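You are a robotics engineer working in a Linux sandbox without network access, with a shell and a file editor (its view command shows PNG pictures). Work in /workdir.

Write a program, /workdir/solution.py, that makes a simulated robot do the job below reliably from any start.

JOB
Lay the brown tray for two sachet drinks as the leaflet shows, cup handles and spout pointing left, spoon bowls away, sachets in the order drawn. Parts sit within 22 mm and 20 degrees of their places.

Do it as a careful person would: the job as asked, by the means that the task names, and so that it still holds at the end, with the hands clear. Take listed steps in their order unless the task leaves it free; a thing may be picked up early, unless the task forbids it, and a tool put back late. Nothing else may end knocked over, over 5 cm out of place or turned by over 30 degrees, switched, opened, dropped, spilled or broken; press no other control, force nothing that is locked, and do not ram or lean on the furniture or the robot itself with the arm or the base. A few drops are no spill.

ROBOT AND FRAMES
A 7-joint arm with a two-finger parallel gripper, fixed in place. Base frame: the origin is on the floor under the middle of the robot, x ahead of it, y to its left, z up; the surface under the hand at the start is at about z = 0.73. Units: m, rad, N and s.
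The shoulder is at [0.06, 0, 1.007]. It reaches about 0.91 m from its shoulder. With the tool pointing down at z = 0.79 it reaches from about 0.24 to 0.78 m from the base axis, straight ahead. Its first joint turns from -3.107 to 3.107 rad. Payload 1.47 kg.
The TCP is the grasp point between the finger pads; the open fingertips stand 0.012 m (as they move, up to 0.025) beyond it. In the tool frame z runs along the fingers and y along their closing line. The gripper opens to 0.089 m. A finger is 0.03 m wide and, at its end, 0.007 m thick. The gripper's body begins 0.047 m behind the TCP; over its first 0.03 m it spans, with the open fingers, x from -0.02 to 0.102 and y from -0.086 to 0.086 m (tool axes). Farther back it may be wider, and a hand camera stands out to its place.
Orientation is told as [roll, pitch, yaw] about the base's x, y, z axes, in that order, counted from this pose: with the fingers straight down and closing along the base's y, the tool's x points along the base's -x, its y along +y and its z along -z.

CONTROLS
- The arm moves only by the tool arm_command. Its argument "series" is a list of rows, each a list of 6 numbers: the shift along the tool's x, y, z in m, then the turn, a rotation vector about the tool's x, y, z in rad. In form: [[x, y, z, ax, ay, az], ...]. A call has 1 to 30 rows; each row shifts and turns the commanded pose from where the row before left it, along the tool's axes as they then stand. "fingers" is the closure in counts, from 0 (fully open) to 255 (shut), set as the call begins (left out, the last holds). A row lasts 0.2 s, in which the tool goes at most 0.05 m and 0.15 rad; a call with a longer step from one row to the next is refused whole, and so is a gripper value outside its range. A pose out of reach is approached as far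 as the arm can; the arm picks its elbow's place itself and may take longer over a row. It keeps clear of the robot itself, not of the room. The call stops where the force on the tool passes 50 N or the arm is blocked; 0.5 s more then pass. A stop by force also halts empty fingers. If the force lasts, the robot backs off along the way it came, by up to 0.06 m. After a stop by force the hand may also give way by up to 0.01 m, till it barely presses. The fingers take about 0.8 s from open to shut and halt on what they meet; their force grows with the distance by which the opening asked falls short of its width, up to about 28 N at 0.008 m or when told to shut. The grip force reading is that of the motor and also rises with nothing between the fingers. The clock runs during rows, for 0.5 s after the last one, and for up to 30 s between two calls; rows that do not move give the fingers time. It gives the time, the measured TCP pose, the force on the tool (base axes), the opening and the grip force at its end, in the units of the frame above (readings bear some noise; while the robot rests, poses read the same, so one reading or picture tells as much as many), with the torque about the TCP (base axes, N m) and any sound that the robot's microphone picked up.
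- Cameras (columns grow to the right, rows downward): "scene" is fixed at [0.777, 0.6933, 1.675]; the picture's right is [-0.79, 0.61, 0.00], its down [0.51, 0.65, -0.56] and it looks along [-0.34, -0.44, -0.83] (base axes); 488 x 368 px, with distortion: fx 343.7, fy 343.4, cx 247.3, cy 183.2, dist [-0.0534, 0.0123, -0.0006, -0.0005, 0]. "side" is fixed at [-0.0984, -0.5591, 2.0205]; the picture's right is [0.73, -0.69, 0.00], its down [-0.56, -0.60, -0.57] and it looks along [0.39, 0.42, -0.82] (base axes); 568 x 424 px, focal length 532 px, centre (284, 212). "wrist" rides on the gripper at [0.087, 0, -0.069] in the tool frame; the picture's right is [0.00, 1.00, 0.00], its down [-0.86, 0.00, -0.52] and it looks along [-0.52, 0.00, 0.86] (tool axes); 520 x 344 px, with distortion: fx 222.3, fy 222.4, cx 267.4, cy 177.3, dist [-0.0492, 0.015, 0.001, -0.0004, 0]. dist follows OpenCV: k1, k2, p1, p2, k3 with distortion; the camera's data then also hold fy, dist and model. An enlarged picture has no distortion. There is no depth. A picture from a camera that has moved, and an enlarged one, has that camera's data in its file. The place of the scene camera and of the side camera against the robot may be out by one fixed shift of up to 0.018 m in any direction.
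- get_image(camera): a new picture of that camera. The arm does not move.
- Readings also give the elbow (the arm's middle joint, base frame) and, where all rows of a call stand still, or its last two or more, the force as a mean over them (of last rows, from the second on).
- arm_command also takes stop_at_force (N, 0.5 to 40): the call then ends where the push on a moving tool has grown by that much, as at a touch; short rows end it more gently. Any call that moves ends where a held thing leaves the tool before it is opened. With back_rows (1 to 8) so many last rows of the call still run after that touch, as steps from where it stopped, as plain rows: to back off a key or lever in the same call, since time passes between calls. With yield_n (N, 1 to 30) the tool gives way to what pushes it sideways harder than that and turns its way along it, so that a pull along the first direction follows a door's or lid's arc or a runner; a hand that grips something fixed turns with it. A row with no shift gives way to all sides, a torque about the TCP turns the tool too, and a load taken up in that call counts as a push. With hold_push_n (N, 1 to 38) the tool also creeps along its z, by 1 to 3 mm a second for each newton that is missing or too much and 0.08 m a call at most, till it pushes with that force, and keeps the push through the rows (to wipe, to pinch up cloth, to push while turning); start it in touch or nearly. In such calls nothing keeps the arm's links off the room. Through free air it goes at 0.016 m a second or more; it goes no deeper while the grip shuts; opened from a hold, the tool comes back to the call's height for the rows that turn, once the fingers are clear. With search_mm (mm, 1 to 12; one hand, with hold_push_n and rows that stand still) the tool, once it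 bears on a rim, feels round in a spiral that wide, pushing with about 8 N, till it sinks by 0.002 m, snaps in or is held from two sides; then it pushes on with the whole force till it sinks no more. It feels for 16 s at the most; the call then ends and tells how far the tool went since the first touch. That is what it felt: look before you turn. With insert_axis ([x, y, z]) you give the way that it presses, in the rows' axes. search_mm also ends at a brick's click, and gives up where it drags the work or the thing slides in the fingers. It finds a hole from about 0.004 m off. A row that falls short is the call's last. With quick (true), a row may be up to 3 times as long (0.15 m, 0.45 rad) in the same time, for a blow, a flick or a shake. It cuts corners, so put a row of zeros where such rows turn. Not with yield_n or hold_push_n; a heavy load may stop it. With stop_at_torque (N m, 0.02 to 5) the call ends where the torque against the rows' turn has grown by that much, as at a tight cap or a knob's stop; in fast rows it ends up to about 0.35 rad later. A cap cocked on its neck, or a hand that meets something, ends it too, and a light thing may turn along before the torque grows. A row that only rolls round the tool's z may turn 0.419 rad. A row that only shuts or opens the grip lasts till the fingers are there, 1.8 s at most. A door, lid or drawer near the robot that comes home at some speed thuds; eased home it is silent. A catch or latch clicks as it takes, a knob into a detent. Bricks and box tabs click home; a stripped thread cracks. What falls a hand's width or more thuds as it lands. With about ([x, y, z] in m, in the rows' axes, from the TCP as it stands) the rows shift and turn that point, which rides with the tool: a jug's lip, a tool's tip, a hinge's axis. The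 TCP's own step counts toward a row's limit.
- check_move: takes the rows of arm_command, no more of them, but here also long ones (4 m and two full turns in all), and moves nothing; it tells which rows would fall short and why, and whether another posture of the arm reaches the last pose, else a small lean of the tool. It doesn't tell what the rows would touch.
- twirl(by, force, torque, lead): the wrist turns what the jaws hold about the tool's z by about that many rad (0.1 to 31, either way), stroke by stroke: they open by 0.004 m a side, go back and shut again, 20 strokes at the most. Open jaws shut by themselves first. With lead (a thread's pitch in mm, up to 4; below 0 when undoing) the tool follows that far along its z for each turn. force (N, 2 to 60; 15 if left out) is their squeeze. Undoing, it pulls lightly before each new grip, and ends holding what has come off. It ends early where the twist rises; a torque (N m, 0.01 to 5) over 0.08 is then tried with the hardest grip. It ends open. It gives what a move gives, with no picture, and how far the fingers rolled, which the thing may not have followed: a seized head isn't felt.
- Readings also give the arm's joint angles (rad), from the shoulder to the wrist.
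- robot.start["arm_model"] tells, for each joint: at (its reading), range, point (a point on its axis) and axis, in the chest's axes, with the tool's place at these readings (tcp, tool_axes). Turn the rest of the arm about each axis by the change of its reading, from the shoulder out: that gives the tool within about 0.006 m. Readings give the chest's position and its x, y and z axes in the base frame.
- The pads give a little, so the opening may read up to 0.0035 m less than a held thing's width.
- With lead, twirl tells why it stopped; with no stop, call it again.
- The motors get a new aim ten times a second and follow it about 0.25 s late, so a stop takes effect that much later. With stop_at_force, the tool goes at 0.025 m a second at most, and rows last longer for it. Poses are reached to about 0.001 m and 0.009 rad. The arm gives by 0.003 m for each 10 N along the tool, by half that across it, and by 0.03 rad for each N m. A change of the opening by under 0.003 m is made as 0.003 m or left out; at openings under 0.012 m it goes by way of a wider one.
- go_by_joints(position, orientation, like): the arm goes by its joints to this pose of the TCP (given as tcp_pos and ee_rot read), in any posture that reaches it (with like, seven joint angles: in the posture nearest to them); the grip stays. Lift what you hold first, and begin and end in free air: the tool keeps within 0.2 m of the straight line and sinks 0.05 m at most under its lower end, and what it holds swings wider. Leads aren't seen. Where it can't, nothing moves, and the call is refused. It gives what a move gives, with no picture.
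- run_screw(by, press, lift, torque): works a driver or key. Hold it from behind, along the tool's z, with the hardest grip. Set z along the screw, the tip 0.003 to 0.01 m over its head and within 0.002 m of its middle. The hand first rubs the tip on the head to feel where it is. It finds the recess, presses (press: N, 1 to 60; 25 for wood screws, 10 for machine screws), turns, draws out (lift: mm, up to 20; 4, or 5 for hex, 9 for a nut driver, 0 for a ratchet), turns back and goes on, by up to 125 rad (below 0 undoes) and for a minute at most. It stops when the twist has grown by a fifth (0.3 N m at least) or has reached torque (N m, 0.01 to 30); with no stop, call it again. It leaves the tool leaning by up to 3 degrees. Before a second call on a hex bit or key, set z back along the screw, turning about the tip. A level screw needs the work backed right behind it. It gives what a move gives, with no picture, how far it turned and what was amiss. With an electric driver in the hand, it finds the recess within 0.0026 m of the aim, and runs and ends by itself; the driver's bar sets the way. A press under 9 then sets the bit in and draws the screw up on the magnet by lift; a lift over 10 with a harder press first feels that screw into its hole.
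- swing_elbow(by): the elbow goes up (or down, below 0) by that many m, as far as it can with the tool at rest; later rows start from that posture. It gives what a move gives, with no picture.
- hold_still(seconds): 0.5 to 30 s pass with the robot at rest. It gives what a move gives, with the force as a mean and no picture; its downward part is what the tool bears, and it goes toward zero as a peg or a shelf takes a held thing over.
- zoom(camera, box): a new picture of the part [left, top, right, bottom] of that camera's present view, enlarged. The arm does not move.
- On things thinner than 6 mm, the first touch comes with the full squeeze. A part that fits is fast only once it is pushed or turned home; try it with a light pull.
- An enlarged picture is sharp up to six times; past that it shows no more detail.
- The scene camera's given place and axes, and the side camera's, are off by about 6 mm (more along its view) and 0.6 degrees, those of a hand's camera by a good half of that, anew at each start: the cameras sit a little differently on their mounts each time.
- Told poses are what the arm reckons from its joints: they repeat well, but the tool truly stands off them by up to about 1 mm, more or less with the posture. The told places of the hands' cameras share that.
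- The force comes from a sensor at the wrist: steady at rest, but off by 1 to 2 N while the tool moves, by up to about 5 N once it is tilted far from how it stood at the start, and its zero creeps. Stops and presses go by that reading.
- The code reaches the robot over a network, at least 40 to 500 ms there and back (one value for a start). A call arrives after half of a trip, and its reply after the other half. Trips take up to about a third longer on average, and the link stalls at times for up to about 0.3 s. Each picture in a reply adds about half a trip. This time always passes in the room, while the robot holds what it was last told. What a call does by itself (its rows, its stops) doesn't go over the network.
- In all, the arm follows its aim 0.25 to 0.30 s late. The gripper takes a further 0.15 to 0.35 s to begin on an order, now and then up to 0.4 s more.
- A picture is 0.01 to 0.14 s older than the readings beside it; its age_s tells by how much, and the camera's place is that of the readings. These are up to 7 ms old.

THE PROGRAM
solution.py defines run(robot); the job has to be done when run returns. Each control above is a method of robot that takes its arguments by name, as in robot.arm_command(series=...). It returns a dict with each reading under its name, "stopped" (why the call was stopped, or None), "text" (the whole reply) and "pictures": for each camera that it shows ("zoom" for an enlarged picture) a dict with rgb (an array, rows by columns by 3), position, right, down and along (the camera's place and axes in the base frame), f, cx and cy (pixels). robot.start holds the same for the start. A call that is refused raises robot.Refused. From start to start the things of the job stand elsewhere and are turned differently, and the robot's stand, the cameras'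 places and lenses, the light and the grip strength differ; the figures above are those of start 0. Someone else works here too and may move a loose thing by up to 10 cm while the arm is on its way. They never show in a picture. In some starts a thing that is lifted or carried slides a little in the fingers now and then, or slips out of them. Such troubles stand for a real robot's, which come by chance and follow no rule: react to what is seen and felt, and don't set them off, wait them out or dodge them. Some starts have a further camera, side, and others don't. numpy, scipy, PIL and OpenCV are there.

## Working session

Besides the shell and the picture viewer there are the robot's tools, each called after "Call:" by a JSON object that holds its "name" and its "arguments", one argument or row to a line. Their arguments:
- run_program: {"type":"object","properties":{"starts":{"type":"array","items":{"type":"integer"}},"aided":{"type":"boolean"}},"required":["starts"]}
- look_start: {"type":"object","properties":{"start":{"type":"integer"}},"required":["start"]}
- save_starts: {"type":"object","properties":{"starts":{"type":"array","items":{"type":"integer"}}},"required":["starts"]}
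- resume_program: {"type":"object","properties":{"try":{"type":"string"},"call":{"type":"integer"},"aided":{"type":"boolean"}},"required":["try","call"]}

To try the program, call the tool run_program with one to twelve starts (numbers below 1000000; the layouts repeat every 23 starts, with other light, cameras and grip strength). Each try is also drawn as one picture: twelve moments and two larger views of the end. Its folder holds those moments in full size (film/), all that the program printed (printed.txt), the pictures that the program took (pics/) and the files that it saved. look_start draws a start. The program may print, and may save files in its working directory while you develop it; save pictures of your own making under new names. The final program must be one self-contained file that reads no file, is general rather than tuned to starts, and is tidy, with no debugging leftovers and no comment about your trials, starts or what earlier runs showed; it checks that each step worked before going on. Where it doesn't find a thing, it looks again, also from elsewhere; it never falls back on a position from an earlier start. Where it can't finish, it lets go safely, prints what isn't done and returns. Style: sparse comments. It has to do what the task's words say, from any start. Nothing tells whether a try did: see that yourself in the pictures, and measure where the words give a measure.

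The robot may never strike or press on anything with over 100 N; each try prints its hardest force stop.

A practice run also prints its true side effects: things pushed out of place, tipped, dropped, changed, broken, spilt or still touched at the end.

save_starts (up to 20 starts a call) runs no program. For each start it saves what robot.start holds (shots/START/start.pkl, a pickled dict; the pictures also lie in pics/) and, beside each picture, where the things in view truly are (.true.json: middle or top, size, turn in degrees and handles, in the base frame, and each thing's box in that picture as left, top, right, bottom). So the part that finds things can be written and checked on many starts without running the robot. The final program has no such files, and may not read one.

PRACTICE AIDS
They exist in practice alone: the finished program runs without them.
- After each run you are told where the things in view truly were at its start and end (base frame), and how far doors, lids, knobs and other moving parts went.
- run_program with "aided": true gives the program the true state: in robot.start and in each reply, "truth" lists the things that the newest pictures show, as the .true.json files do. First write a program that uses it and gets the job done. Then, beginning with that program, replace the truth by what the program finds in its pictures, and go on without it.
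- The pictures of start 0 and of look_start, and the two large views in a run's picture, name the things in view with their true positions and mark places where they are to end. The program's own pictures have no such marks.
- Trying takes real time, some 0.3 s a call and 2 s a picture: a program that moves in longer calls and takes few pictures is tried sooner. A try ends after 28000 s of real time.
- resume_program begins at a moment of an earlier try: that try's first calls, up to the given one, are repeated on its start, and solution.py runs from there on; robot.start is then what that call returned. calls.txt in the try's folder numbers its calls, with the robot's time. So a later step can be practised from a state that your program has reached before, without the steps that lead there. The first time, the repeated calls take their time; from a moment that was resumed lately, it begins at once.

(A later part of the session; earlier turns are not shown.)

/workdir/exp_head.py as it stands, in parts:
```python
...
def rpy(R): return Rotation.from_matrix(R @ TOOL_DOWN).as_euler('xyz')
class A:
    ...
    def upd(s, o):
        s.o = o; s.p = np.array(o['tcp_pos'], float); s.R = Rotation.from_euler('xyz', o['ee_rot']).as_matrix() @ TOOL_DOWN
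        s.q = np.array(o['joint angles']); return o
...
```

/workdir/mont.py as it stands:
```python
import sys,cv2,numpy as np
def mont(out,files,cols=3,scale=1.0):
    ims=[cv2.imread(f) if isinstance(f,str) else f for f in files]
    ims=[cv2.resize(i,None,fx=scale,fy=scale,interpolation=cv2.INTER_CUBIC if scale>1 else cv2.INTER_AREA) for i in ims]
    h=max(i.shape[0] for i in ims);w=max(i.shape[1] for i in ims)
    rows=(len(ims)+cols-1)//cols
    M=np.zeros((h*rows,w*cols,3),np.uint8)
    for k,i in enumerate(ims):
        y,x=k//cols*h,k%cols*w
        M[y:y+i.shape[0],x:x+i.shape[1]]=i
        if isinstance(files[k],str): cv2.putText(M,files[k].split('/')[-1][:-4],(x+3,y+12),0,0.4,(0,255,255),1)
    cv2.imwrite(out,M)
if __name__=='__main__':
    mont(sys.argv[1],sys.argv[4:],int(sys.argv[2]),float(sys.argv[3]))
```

View /workdir/pics/a.png

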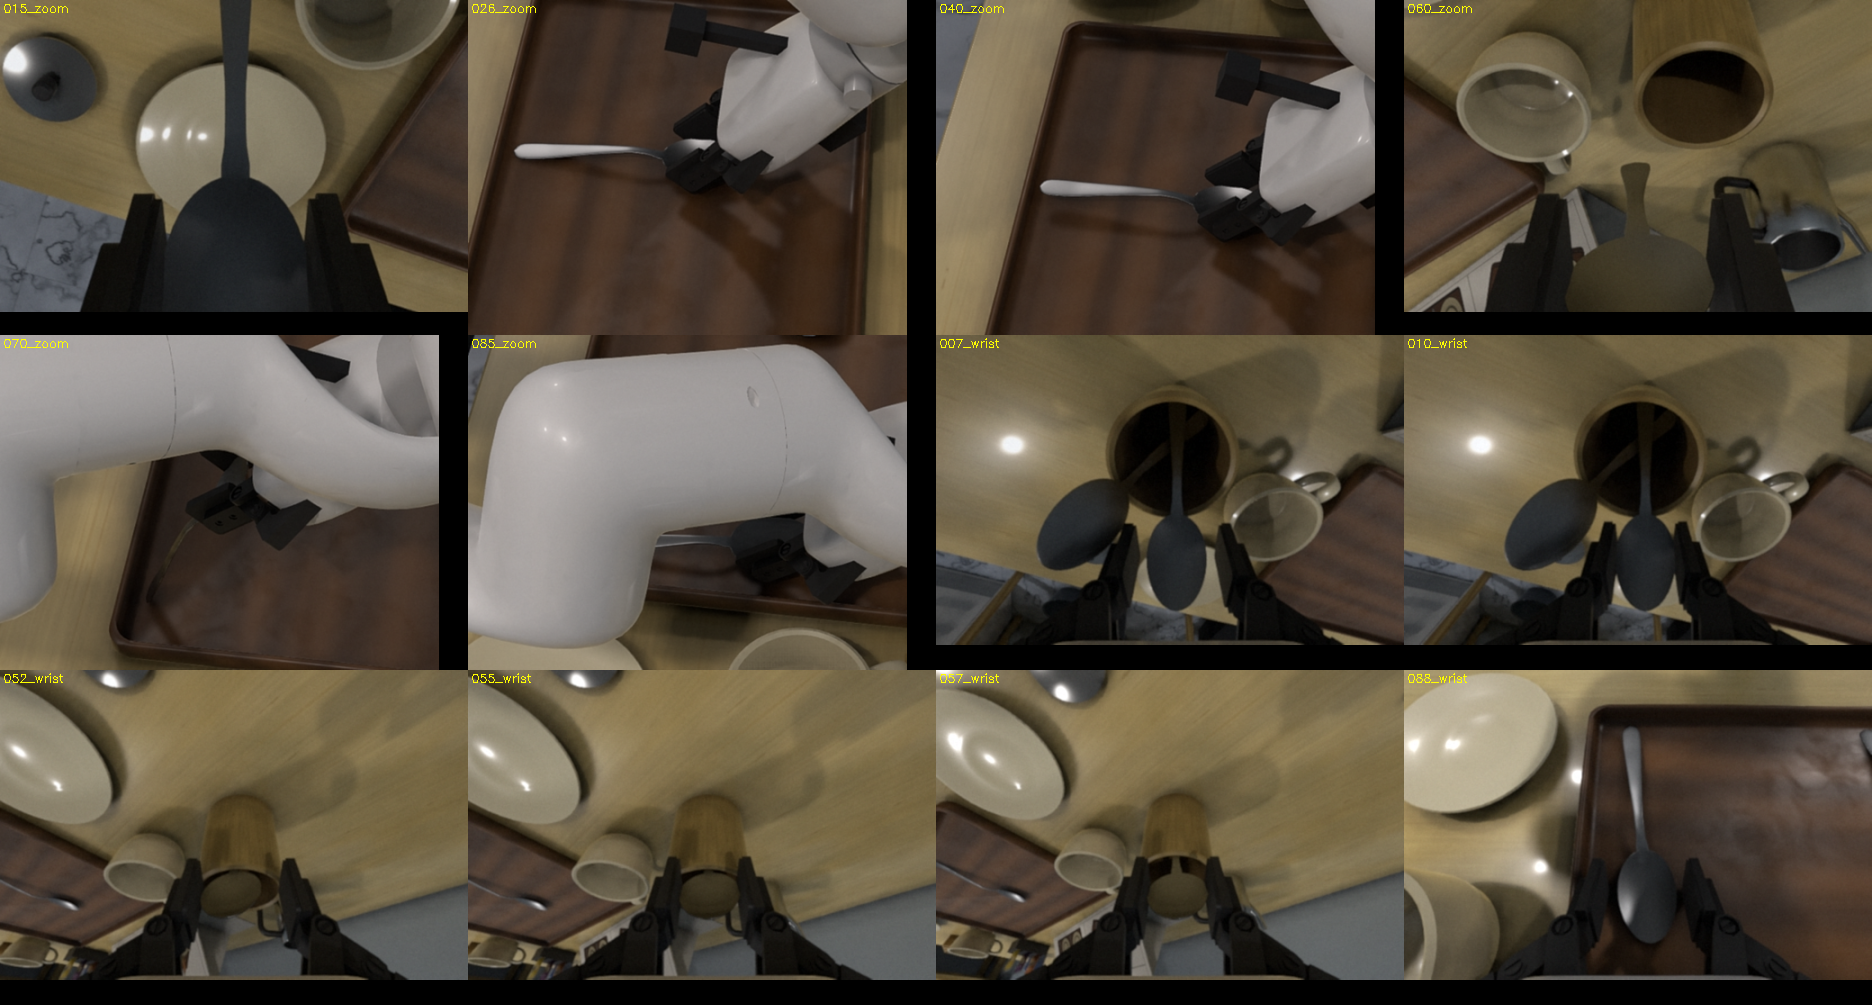

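```bash
cd /workdir; mkdir -p src data; cat > src/a_base.py <<'E'
"""Lays the drinks tray for two as the leaflet shows it, finding every part with the wrist camera."""
import itertools
from dataclasses import dataclass, field, replace

import cv2
import numpy as np
from scipy.ndimage import map_coordinates, maximum_filter
from scipy.optimize import least_squares, minimize
from scipy.spatial.transform import Rotation

PI = np.pi
X, Y, UP = np.eye(3)
TABLE = 0.73
TRAY_FLOOR = TABLE + 0.005
OPEN = 0.0888
TOOL_DOWN = np.diag([-1.0, 1.0, -1.0])


class Trouble(Exception):
    """A step did not work; the part is looked for and tried again."""


def turn(v):
    return Rotation.from_rotvec(v).as_matrix()


def rotvec(R):
    return Rotation.from_matrix(R).as_rotvec()


def rz(a):
    return turn(a * UP)


def norm(v):
    return np.linalg.norm(v, axis=-1)


def unit(v):
    return v / norm(v)[..., None]


def heading(a):
    return np.stack([np.cos(a), np.sin(a), np.zeros_like(a)], axis=-1)


def azimuth(v):
    return np.arctan2(v[1], v[0])


def wrap(a, period=2 * PI):
    return (a + period / 2) % period - period / 2


def around(n):
    return np.arange(n) * 2 * PI / n


def tool(camera_side, tilt=0.0, towards=0.0):
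    """Tool axes: the camera at heading `camera_side`, the fingers leaning by `tilt` to heading `towards`."""
    return turn(-tilt * heading(towards + PI / 2)) @ rz(camera_side + PI) @ TOOL_DOWN


def tip_reach(width):
    """How far the fingertips stand beyond the TCP at this opening."""
    return np.sqrt(0.055 ** 2 - (width / 2 - 0.009) ** 2) - 0.030


class Kinematics:
    def __init__(self, start):
        model, chest = start['arm_model'], np.array(start['chest position'])
        self.at = np.array(model['at'])
        self.point, self.axis = np.array(model['point']) + chest, unit(np.array(model['axis']))
        self.tcp = np.array(model['tcp']) + chest
        self.axes = Rotation.from_matrix(np.array(model['tool_axes']).T).as_matrix()
        self.cross = np.cross(np.eye(3), self.axis[:, None, :])
        self.shoulder = self.point[1]

    def forward(self, q):
        """For many postures: TCP, tool axes, and a point on and the direction of each joint's axis."""
        d = (q - self.at)[..., None, None]
        steps = np.eye(3) + np.sin(d) * self.cross + (1 - np.cos(d)) * (self.cross @ self.cross)
        R, t = np.tile(np.eye(3), (len(q), 1, 1)), 0.0
        points, axes = np.empty((2, len(q), 7, 3))
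        for i in range(7):
            points[:, i], axes[:, i] = R @ self.point[i] + t, R @ self.axis[i]
            R = R @ steps[:, i]
            t = points[:, i] - R @ self.point[i]
        return R @ self.tcp + t, R @ self.axes, points, axes

    def inverse(self, p, R):
        """Elbow-up postures for many poses, and which of the poses are well within reach."""
        free = [0, 1, 3, 4, 5, 6]
        low, high = [-2.4, -1.0, 0, 0.5, -2.9, 0.12, -99], [2.4, 1.9, 0, 3.0, 2.9, 2.9, 99]
        wrist = p - 0.25 * R[:, :, 2] - self.shoulder
        q = np.tile([0, 0.2, 0, 1.8, 0, 1.2, 0], (len(p), 1))
        q[:, 0] = np.arctan2(wrist[:, 1], wrist[:, 0])
        x = np.einsum('nij,ni->nj', self.forward(q)[1], R[:, :, 0])
        q[:, 6] = np.arctan2(x[:, 1], x[:, 0])
        for _ in range(25):
            p_now, R_now, points, axes = self.forward(q)
            miss = np.hstack([p - p_now, 0.3 * rotvec(R @ R_now.transpose(0, 2, 1))])
            J = np.concatenate([np.cross(axes, p_now[:, None] - points), 0.3 * axes], axis=2)[:, free]
            step = np.linalg.solve(J @ J.transpose(0, 2, 1) + 2e-4 * np.eye(6), J @ miss[..., None])[..., 0]
            q[:, free] += step / np.maximum(1, np.abs(step).max(axis=1, keepdims=True) / 0.35)
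            q = np.clip(q, low, high)
        q[:, 6] = wrap(q[:, 6])
        return q, (norm(miss) < 5e-4) & (np.abs(q[:, 6]) < 2.85)
E
cat > gather.py <<'E'
import pickle
def run(robot):
    a = A(robot); T = robot.start['truth']
    w = robot.start['pictures']['wrist']
    C = a.R.T @ np.column_stack([w['right'], w['down'], w['along']]); c = a.R.T @ (w['position'] - a.p)
    out = []
    def look(P, radius, dist, tag, spins=None, slants=(0, 0.15, 0.3, 0.45, 0.6, 0.75), az=None):
        P = np.array(P, float); az = azimuth(P - a.k.shoulder) if az is None else az
        ray = C @ unit(np.array([0, -0.35, 1.0])); lean = np.arccos(ray[2])
        ps, Rs, cost = [], [], []
        for sl in slants:
            for sp in (around(12) if spins is None else spins):
                R = turn(-sl * heading(az + PI / 2)) @ tool(sp, lean, sp)
                ps.append(P - R @ (ray * dist + c)); Rs.append(R); cost.append(sl * 10)
        ps, Rs = np.array(ps), np.array(Rs); q, ok = a.k.inverse(ps, Rs)
        cost = np.array(cost) + 0.3 * np.abs(q - a.q).max(1) + 0.2 * np.abs(q[:, 6]) + 100 * ~ok + 5 * np.maximum(0, -0.5 - q[:, 1])
        i = cost.argmin()
        if cost[i] > 100: print('no view', tag); return
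        a.upd(robot.go_by_joints(position=list(ps[i]), orientation=list(rpy(Rs[i])), like=list(q[i])))
        u, v = w['cx'], w['cy'] - 0.35 * w['f']; h = min(radius / dist * w['f'] * 1.12, v)
        o = robot.zoom(camera='wrist', box=[int(u - 1.5 * h), int(v - h), int(u + 1.5 * h), int(v + h)])
        out.append(dict(tag=tag, pic=o['pictures']['zoom'], truth=o['truth'], target=P, p=a.p, R=a.R, q=a.q))
        return o
    known = {}
    for y in (0.0, 0.28, 0.56, -0.28, -0.56):
        o = look([0.54, y, TABLE], 0.3, 0.58, 'survey', spins=[PI / 2, -PI / 2])
        for t in o['truth']: known[(t['name'], tuple(t['centre']))] = t
    things = sorted(known.values(), key=lambda t: t['centre'][1])
    done = set()
    for t in things:
        n = t['name']; P = np.array(t['centre']); P[2] = t['foot_top_z'][1]
        if n in ('leaflet', 'serving tray', 'orange sachet', 'lemon sachet', 'spoon pot') or (n == 'spoon' and n in done) or abs(P[1]) > 0.7: continue
        done.add(n)
        if n == 'sugar lid':
            az = azimuth(P - a.k.shoulder)
            for sp, sl, d in ((0, 0, 0.25), (2.1, 0, 0.25), (-2.1, 0, 0.25), (0, 0, 0.45)):
                look(P, 0.05, d, 'calib', spins=[az + sp], slants=(sl, 0.15, 0.3))
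            for s in (1, -1): look(P, 0.05, 0.28, 'calib', spins=[az], slants=(0.6, 0.45, 0.3), az=az + s * PI / 2)
        else:
            look(P, 0.1, 0.32, n)
            if n == 'spoon': look(P, 0.1, 0.32, n, slants=(0.45, 0.3, 0.6), az=azimuth(P - a.k.shoulder) + 0.8)
    pickle.dump(dict(shots=out, things=things), open('gather.pkl', 'wb'))
E
cat src/a_base.py exp_head.py gather.py > solution.py
```

```text
(no output)
```

Call:
{"name": "run_program", "arguments": {
  "starts": [15,19],
  "aided": true
}}

```text
start 15: the program crashed; ended at 45 s after 24 calls; force stops 0; side effects: none; picture: runs/011_start15/film.png
truly, at the start (base frame, m): serving tray middle [0.47, -0.01, 0.74], turned -90.0 degrees; saucer middle [0.362, 0.393, 0.739], turned -87.0 degrees; cup middle [0.549, 0.294, 0.76], turned -20.0 degrees; spoon middle [0.587, 0.415, 0.809], turned -157.0 degrees; saucer middle [0.35, -0.384, 0.739], turned -99.0 degrees; cup middle [0.529, -0.314, 0.76], turned 25.0 degrees; spoon middle [0.589, 0.435, 0.809], turned 140.0 degrees; sachet rack middle [0.815, -0.404, 0.746], turned -29.0 degrees; orange sachet middle [0.696, -0.325, 0.775], turned -90.0 degrees; lemon sachet middle [0.632, -0.325, 0.775], turned -90.0 degrees; berry sachet middle [0.664, -0.325, 0.775], turned -90.0 degrees; hot water pot middle [0.761, 0.311, 0.776], turned 59.0 degrees; pot lid middle [0.458, 0.584, 0.743], turned 24.0 degrees; sugar bowl middle [0.55, -0.502, 0.757], turned 0.0 degrees; sugar lid middle [0.423, -0.542, 0.743], turned 42.0 degrees
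truly, at the end (base frame, m): serving tray middle [0.47, -0.01, 0.74], turned -90.0 degrees; saucer middle [0.362, 0.393, 0.739], turned -87.0 degrees; cup middle [0.549, 0.294, 0.76], turned -20.0 degrees; spoon middle [0.587, 0.415, 0.809], turned -157.0 degrees; saucer middle [0.35, -0.384, 0.739], turned -99.0 degrees; cup middle [0.529, -0.314, 0.76], turned 25.0 degrees; spoon middle [0.589, 0.435, 0.809], turned 140.0 degrees; sachet rack middle [0.815, -0.404, 0.746], turned -29.0 degrees; orange sachet middle [0.696, -0.325, 0.775], turned -90.0 degrees; lemon sachet middle [0.632, -0.325, 0.775], turned -90.0 degrees; berry sachet middle [0.664, -0.325, 0.775], turned -90.0 degrees; hot water pot middle [0.761, 0.311, 0.776], turned 59.0 degrees; pot lid middle [0.458, 0.584, 0.743], turned 24.0 degrees; sugar bowl middle [0.55, -0.502, 0.757], turned 0.0 degrees; sugar lid middle [0.423, -0.542, 0.743], turned 42.0 degrees
truly, parts that move: light switch rocker turns from -7 (shut) to 7 (open) degrees: 7 at the start, 7 to 7 on the way, 7 at the end
Traceback (most recent call last):
  File "solution.py", line 179, in run
    n = t['name']; P = np.array(t['centre']); P[2] = t['foot_top_z'][1]
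                                                     ~^^^^^^^^^^^^^^
KeyError: 'foot_top_z'

start 19: the program crashed; ended at 34 s after 24 calls; force stops 0; side effects: none; picture: runs/011_start19/film.png
truly, at the start (base frame, m): serving tray middle [0.42, -0.16, 0.74], turned -90.0 degrees; saucer middle [0.304, 0.325, 0.739], turned 179.0 degrees; cup middle [0.479, 0.145, 0.76], turned -25.0 degrees; spoon middle [0.467, 0.265, 0.809], turned -157.0 degrees; saucer middle [0.277, -0.511, 0.739], turned -22.0 degrees; cup middle [0.479, -0.464, 0.76], turned 25.0 degrees; spoon middle [0.469, 0.285, 0.809], turned 140.0 degrees; sachet rack middle [0.465, -0.603, 0.746], turned -86.0 degrees; orange sachet middle [0.646, -0.475, 0.775], turned -90.0 degrees; lemon sachet middle [0.582, -0.475, 0.775], turned -90.0 degrees; berry sachet middle [0.614, -0.475, 0.775], turned -90.0 degrees; hot water pot middle [0.672, 0.234, 0.776], turned 138.0 degrees; pot lid middle [0.556, 0.402, 0.743], turned -83.0 degrees; sugar bowl middle [0.639, -0.557, 0.757], turned -88.0 degrees; sugar lid middle [0.295, -0.666, 0.743], turned -86.0 degrees; spoon pot middle [0.482, 0.274, 0.78], turned -92.0 degrees
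truly, at the end (base frame, m): serving tray middle [0.42, -0.16, 0.74], turned -90.0 degrees; saucer middle [0.304, 0.325, 0.739], turned 179.0 degrees; cup middle [0.479, 0.145, 0.76], turned -25.0 degrees; spoon middle [0.467, 0.265, 0.809], turned -157.0 degrees; saucer middle [0.277, -0.511, 0.739], turned -22.0 degrees; cup middle [0.479, -0.464, 0.76], turned 25.0 degrees; spoon middle [0.469, 0.285, 0.809], turned 140.0 degrees; sachet rack middle [0.465, -0.603, 0.746], turned -86.0 degrees; orange sachet middle [0.646, -0.475, 0.775], turned -90.0 degrees; lemon sachet middle [0.582, -0.475, 0.775], turned -90.0 degrees; berry sachet middle [0.614, -0.475, 0.775], turned -90.0 degrees; hot water pot middle [0.672, 0.234, 0.776], turned 138.0 degrees; pot lid middle [0.556, 0.402, 0.743], turned -83.0 degrees; sugar bowl middle [0.639, -0.557, 0.757], turned -88.0 degrees; sugar lid middle [0.295, -0.666, 0.743], turned -86.0 degrees
truly, parts that move: light switch rocker turns from -7 (shut) to 7 (open) degrees: 7 at the start, 7 to 7 on the way, 7 at the end
Traceback (most recent call last):
  File "solution.py", line 179, in run
    n = t['name']; P = np.array(t['centre']); P[2] = t['foot_top_z'][1]
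                                                     ~^^^^^^^^^^^^^^
KeyError: 'foot_top_z'
```

```bash
cd /workdir; ls runs | tail -3; d=$(ls -d runs/* | tail -1); ls $d; python3 mont.py pics/a.png 5 0.74 $(ls -d runs/* | tail -2 | head -1)/pics/*zoom.png
```

```text
010_start6
011_start15
011_start19
calls.txt
film
film.png
pics
printed.txt
solution.py
```

View /workdir/pics/a.png

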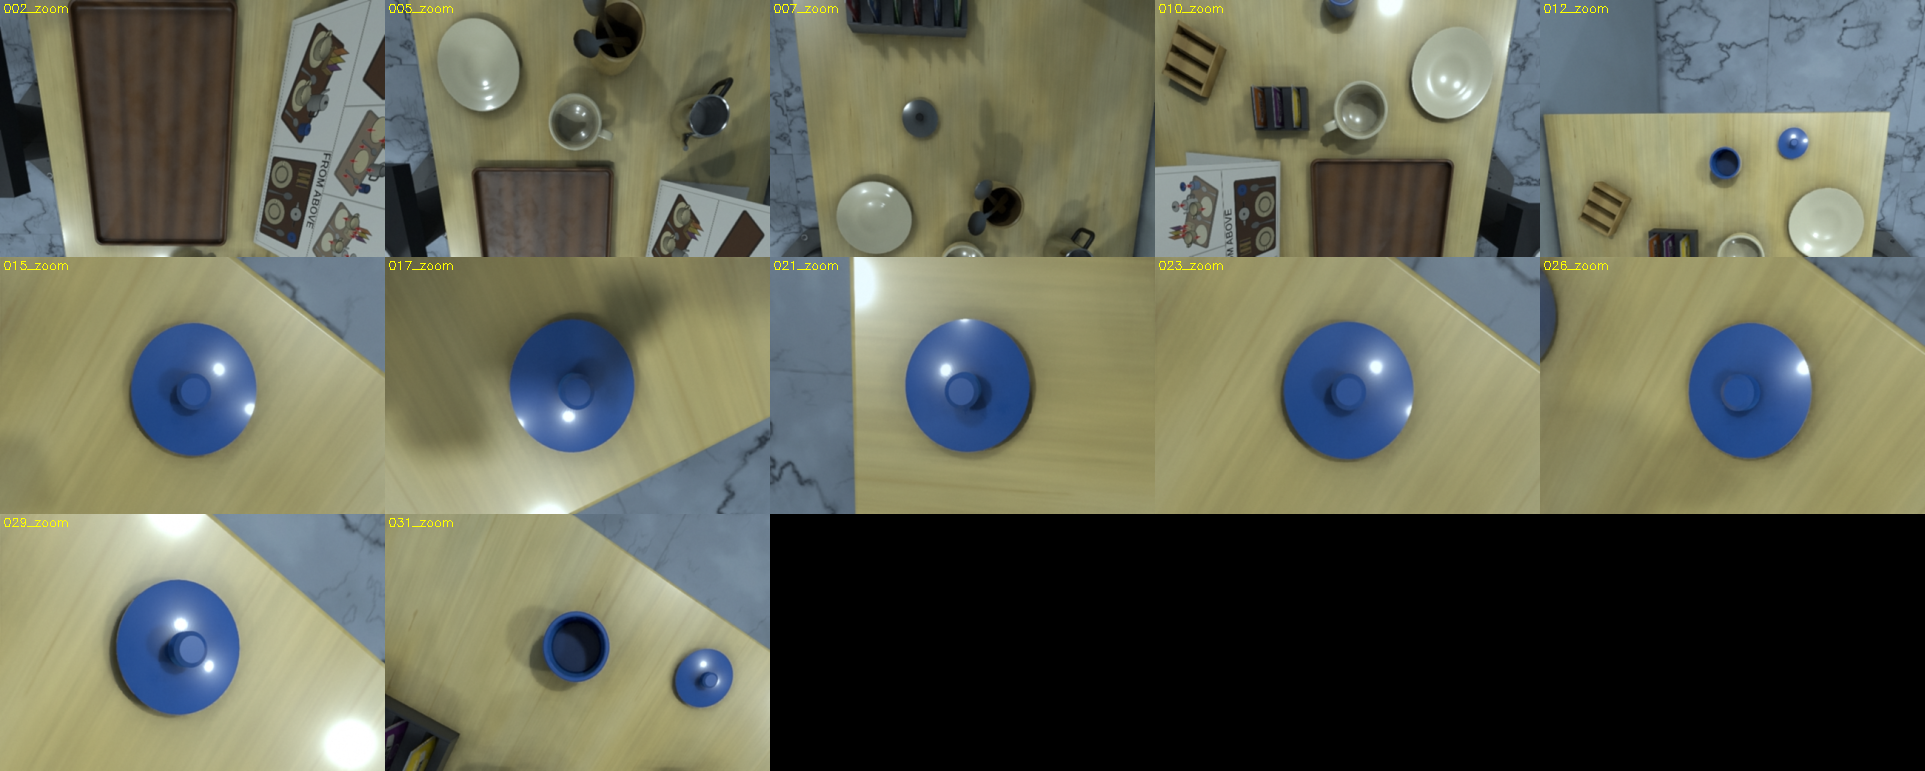

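```bash
cd /workdir && ls -la . src runs && cat src/a_base.py && cat exp_head.py && cat gather.py
```

```text
.:
total 116
drwxr-xr-x  8 agent agent  4096 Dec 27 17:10 .
drwxr-xr-x 22 root  root   4096 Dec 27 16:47 ..
-rw-r--r--  1 agent agent  3050 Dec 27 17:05 core.py
drwxr-xr-x  2 agent agent  4096 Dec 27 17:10 data
-rw-r--r--  1 agent agent  2618 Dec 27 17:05 exp_head.py
-rw-r--r--  1 agent agent  2651 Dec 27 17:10 gather.py
-rw-r--r--  1 agent agent  4410 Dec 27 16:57 lib0.py
-rw-r--r--  1 agent agent  5668 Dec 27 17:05 lib1.py
-rw-r--r--  1 agent agent   731 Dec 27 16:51 mont.py
drwxr-xr-x  2 agent agent  4096 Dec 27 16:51 pics
-rw-r--r--  1 agent agent  1312 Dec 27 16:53 plan.py
drwxr-xr-x 12 agent agent  4096 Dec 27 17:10 runs
drwxr-xr-x 25 agent agent  4096 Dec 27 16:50 shots
-rw-r--r--  1 agent agent  9068 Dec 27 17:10 solution.py
drwxr-xr-x  2 agent agent  4096 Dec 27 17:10 src
drwxr-xr-x  3 agent agent  4096 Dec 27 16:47 start0
-rw-r--r--  1 agent agent   605 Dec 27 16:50 stats.py
-rw-r--r--  1 agent agent 30386 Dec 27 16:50 stats.txt

runs:
total 48
drwxr-xr-x 12 agent agent 4096 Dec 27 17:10 .
drwxr-xr-x  8 agent agent 4096 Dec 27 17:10 ..
drwxr-xr-x  3 agent agent 4096 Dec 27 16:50 003_start6
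drwxr-xr-x  4 agent agent 4096 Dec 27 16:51 004_start6
drwxr-xr-x  4 agent agent 4096 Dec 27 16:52 005_start6
drwxr-xr-x  4 agent agent 4096 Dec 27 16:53 006_start6
drwxr-xr-x  4 agent agent 4096 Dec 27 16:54 007_start6
drwxr-xr-x  4 agent agent 4096 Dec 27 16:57 008_start6
drwxr-xr-x  4 agent agent 4096 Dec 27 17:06 009_start6
drwxr-xr-x  4 agent agent 4096 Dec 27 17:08 010_start6
drwxr-xr-x  4 agent agent 4096 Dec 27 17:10 011_start15
drwxr-xr-x  4 agent agent 4096 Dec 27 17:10 011_start19

src:
total 12
drwxr-xr-x 2 agent agent 4096 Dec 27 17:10 .
drwxr-xr-x 8 agent agent 4096 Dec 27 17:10 ..
-rw-r--r-- 1 agent agent 3799 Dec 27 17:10 a_base.py
"""Lays the drinks tray for two as the leaflet shows it, finding every part with the wrist camera."""
import itertools
from dataclasses import dataclass, field, replace

import cv2
import numpy as np
from scipy.ndimage import map_coordinates, maximum_filter
from scipy.optimize import least_squares, minimize
from scipy.spatial.transform import Rotation

PI = np.pi
X, Y, UP = np.eye(3)
TABLE = 0.73
TRAY_FLOOR = TABLE + 0.005
OPEN = 0.0888
TOOL_DOWN = np.diag([-1.0, 1.0, -1.0])


class Trouble(Exception):
    """A step did not work; the part is looked for and tried again."""


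def turn(v):
    return Rotation.from_rotvec(v).as_matrix()


def rotvec(R):
    return Rotation.from_matrix(R).as_rotvec()


def rz(a):
    return turn(a * UP)


def norm(v):
    return np.linalg.norm(v, axis=-1)


def unit(v):
    return v / norm(v)[..., None]


def heading(a):
    return np.stack([np.cos(a), np.sin(a), np.zeros_like(a)], axis=-1)


def azimuth(v):
    return np.arctan2(v[1], v[0])


def wrap(a, period=2 * PI):
    return (a + period / 2) % period - period / 2


def around(n):
    return np.arange(n) * 2 * PI / n


def tool(camera_side, tilt=0.0, towards=0.0):
    """Tool axes: the camera at heading `camera_side`, the fingers leaning by `tilt` to heading `towards`."""
    return turn(-tilt * heading(towards + PI / 2)) @ rz(camera_side + PI) @ TOOL_DOWN


def tip_reach(width):
    """How far the fingertips stand beyond the TCP at this opening."""
    return np.sqrt(0.055 ** 2 - (width / 2 - 0.009) ** 2) - 0.030


class Kinematics:
    def __init__(self, start):
        model, chest = start['arm_model'], np.array(start['chest position'])
        self.at = np.array(model['at'])
        self.point, self.axis = np.array(model['point']) + chest, unit(np.array(model['axis']))
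        self.tcp = np.array(model['tcp']) + chest
        self.axes = Rotation.from_matrix(np.array(model['tool_axes']).T).as_matrix()
        self.cross = np.cross(np.eye(3), self.axis[:, None, :])
        self.shoulder = self.point[1]

    def forward(self, q):
        """For many postures: TCP, tool axes, and a point on and the direction of each joint's axis."""
        d = (q - self.at)[..., None, None]
        steps = np.eye(3) + np.sin(d) * self.cross + (1 - np.cos(d)) * (self.cross @ self.cross)
        R, t = np.tile(np.eye(3), (len(q), 1, 1)), 0.0
        points, axes = np.empty((2, len(q), 7, 3))
        for i in range(7):
            points[:, i], axes[:, i] = R @ self.point[i] + t, R @ self.axis[i]
            R = R @ steps[:, i]
            t = points[:, i] - R @ self.point[i]
        return R @ self.tcp + t, R @ self.axes, points, axes

    def inverse(self, p, R):
        """Elbow-up postures for many poses, and which of the poses are well within reach."""
        free = [0, 1, 3, 4, 5, 6]
        low, high = [-2.4, -1.0, 0, 0.5, -2.9, 0.12, -99], [2.4, 1.9, 0, 3.0, 2.9, 2.9, 99]
        wrist = p - 0.25 * R[:, :, 2] - self.shoulder
        q = np.tile([0, 0.2, 0, 1.8, 0, 1.2, 0], (len(p), 1))
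        q[:, 0] = np.arctan2(wrist[:, 1], wrist[:, 0])
        x = np.einsum('nij,ni->nj', self.forward(q)[1], R[:, :, 0])
        q[:, 6] = np.arctan2(x[:, 1], x[:, 0])
        for _ in range(25):
            p_now, R_now, points, axes = self.forward(q)
            miss = np.hstack([p - p_now, 0.3 * rotvec(R @ R_now.transpose(0, 2, 1))])
            J = np.concatenate([np.cross(axes, p_now[:, None] - points), 0.3 * axes], axis=2)[:, free]
            step = np.linalg.solve(J @ J.transpose(0, 2, 1) + 2e-4 * np.eye(6), J @ miss[..., None])[..., 0]
            q[:, free] += step / np.maximum(1, np.abs(step).max(axis=1, keepdims=True) / 0.35)
            q = np.clip(q, low, high)
        q[:, 6] = wrap(q[:, 6])
        return q, (norm(miss) < 5e-4) & (np.abs(q[:, 6]) < 2.85)
np.set_printoptions(precision=3, suppress=True, linewidth=150)
def rpy(R): return Rotation.from_matrix(R @ TOOL_DOWN).as_euler('xyz')
class A:
    def __init__(s, robot):
        s.r = robot; s.k = Kinematics(robot.start); s.upd(robot.start)
    def upd(s, o):
        s.o = o; s.p = np.array(o['tcp_pos'], float); s.R = Rotation.from_euler('xyz', o['ee_rot']).as_matrix() @ TOOL_DOWN
        s.q = np.array(o['joint angles']); return o
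    def rows(s, poses, step, astep):
        out = []; p0, Ra = s.p, s.R
        for p, R in poses:
            rv = rotvec(Ra.T @ R); n = int(max(1, np.ceil(np.linalg.norm(p - p0) / step), np.ceil(np.linalg.norm(rv) / astep)))
            for i in range(n):
                out.append([float(v) for v in np.r_[(Ra @ turn(rv * i / n)).T @ (p - p0) / n, rv / n]])
            p0, Ra = p, R
        return out
    def path(s, poses, step=0.03, astep=0.12, **kw):
        rows = s.rows(poses, step, astep)
        for i in range(0, len(rows), 30):
            o = s.upd(s.r.arm_command(series=rows[i:i+30], **kw))
            if o['stopped']: print('STOP', o['stopped']); break
        return o
    def go(s, p, R=None, **kw): return s.path([(np.array(p, float), s.R if R is None else R)], **kw)
    def gj(s, p, R):
        q, ok = s.k.inverse(np.array([p], float), R[None]); assert ok[0], (p, q)
        return s.upd(s.r.go_by_joints(position=list(map(float, p)), orientation=list(rpy(R)), like=list(q[0])))
    def grip(s, w, n=5):
        return s.upd(s.r.arm_command(series=[[0] * 6] * n, fingers=int(np.interp(w, [0, 0.0192, 0.044, 0.0888], [255, 200, 128, 0]))))
    def say(s, tag, *names):
        o = s.o; print(tag, 'p', s.p, 'w', o['width'], 'gf', o['gripper_force'], 'F', o.get('mean force', o['wrist_force']), 'T', o['wrist_torque'], o.get('sound', ''))
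        for t in o.get('truth', []):
            if t['name'] in names and np.linalg.norm(np.array(t['centre'])[:2] - s.p[:2]) < 0.17: print('     ', t['name'], t['centre'], 'yaw', t['yaw'], 'tilt', t['tilt'], t['foot_top_z'])
    def snap(s, tag, *names, cam='wrist'):
        o = s.r.get_image(camera=cam); s.o = dict(s.o, truth=o.get('truth', [])); s.say(tag, *names)
def fzoom(robot, cam, P, half):
    c = robot.start['pictures'][cam]; v = np.asarray(P) - c['position']; z = v @ c['along']
    u = c['cx'] + c['f'] * (v @ c['right']) / z; w = c['cy'] + c['f'] * (v @ c['down']) / z
    H, W = c['rgb'].shape[:2]; h = max(H / 12, half * c['f'] / z); hw = h * W / H
    u = np.clip(u, hw, W - hw); w = np.clip(w, h, H - h)
    return robot.zoom(camera=cam, box=[int(u - hw), int(w - h), int(u + hw), int(w + h)])
import pickle
def run(robot):
    a = A(robot); T = robot.start['truth']
    w = robot.start['pictures']['wrist']
    C = a.R.T @ np.column_stack([w['right'], w['down'], w['along']]); c = a.R.T @ (w['position'] - a.p)
    out = []
    def look(P, radius, dist, tag, spins=None, slants=(0, 0.15, 0.3, 0.45, 0.6, 0.75), az=None):
        P = np.array(P, float); az = azimuth(P - a.k.shoulder) if az is None else az
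        ray = C @ unit(np.array([0, -0.35, 1.0])); lean = np.arccos(ray[2])
        ps, Rs, cost = [], [], []
        for sl in slants:
            for sp in (around(12) if spins is None else spins):
                R = turn(-sl * heading(az + PI / 2)) @ tool(sp, lean, sp)
                ps.append(P - R @ (ray * dist + c)); Rs.append(R); cost.append(sl * 10)
        ps, Rs = np.array(ps), np.array(Rs); q, ok = a.k.inverse(ps, Rs)
        cost = np.array(cost) + 0.3 * np.abs(q - a.q).max(1) + 0.2 * np.abs(q[:, 6]) + 100 * ~ok + 5 * np.maximum(0, -0.5 - q[:, 1])
        i = cost.argmin()
        if cost[i] > 100: print('no view', tag); return
        a.upd(robot.go_by_joints(position=list(ps[i]), orientation=list(rpy(Rs[i])), like=list(q[i])))
        u, v = w['cx'], w['cy'] - 0.35 * w['f']; h = min(radius / dist * w['f'] * 1.12, v)
        o = robot.zoom(camera='wrist', box=[int(u - 1.5 * h), int(v - h), int(u + 1.5 * h), int(v + h)])
        out.append(dict(tag=tag, pic=o['pictures']['zoom'], truth=o['truth'], target=P, p=a.p, R=a.R, q=a.q))
        return o
    known = {}
    for y in (0.0, 0.28, 0.56, -0.28, -0.56):
        o = look([0.54, y, TABLE], 0.3, 0.58, 'survey', spins=[PI / 2, -PI / 2])
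        for t in o['truth']: known[(t['name'], tuple(t['centre']))] = t
    things = sorted(known.values(), key=lambda t: t['centre'][1])
    done = set()
    for t in things:
        n = t['name']; P = np.array(t['centre']); P[2] = t['foot_top_z'][1]
        if n in ('leaflet', 'serving tray', 'orange sachet', 'lemon sachet', 'spoon pot') or (n == 'spoon' and n in done) or abs(P[1]) > 0.7: continue
        done.add(n)
        if n == 'sugar lid':
            az = azimuth(P - a.k.shoulder)
            for sp, sl, d in ((0, 0, 0.25), (2.1, 0, 0.25), (-2.1, 0, 0.25), (0, 0, 0.45)):
                look(P, 0.05, d, 'calib', spins=[az + sp], slants=(sl, 0.15, 0.3))
            for s in (1, -1): look(P, 0.05, 0.28, 'calib', spins=[az], slants=(0.6, 0.45, 0.3), az=az + s * PI / 2)
        else:
            look(P, 0.1, 0.32, n)
            if n == 'spoon': look(P, 0.1, 0.32, n, slants=(0.45, 0.3, 0.6), az=azimuth(P - a.k.shoulder) + 0.8)
    pickle.dump(dict(shots=out, things=things), open('gather.pkl', 'wb'))
```

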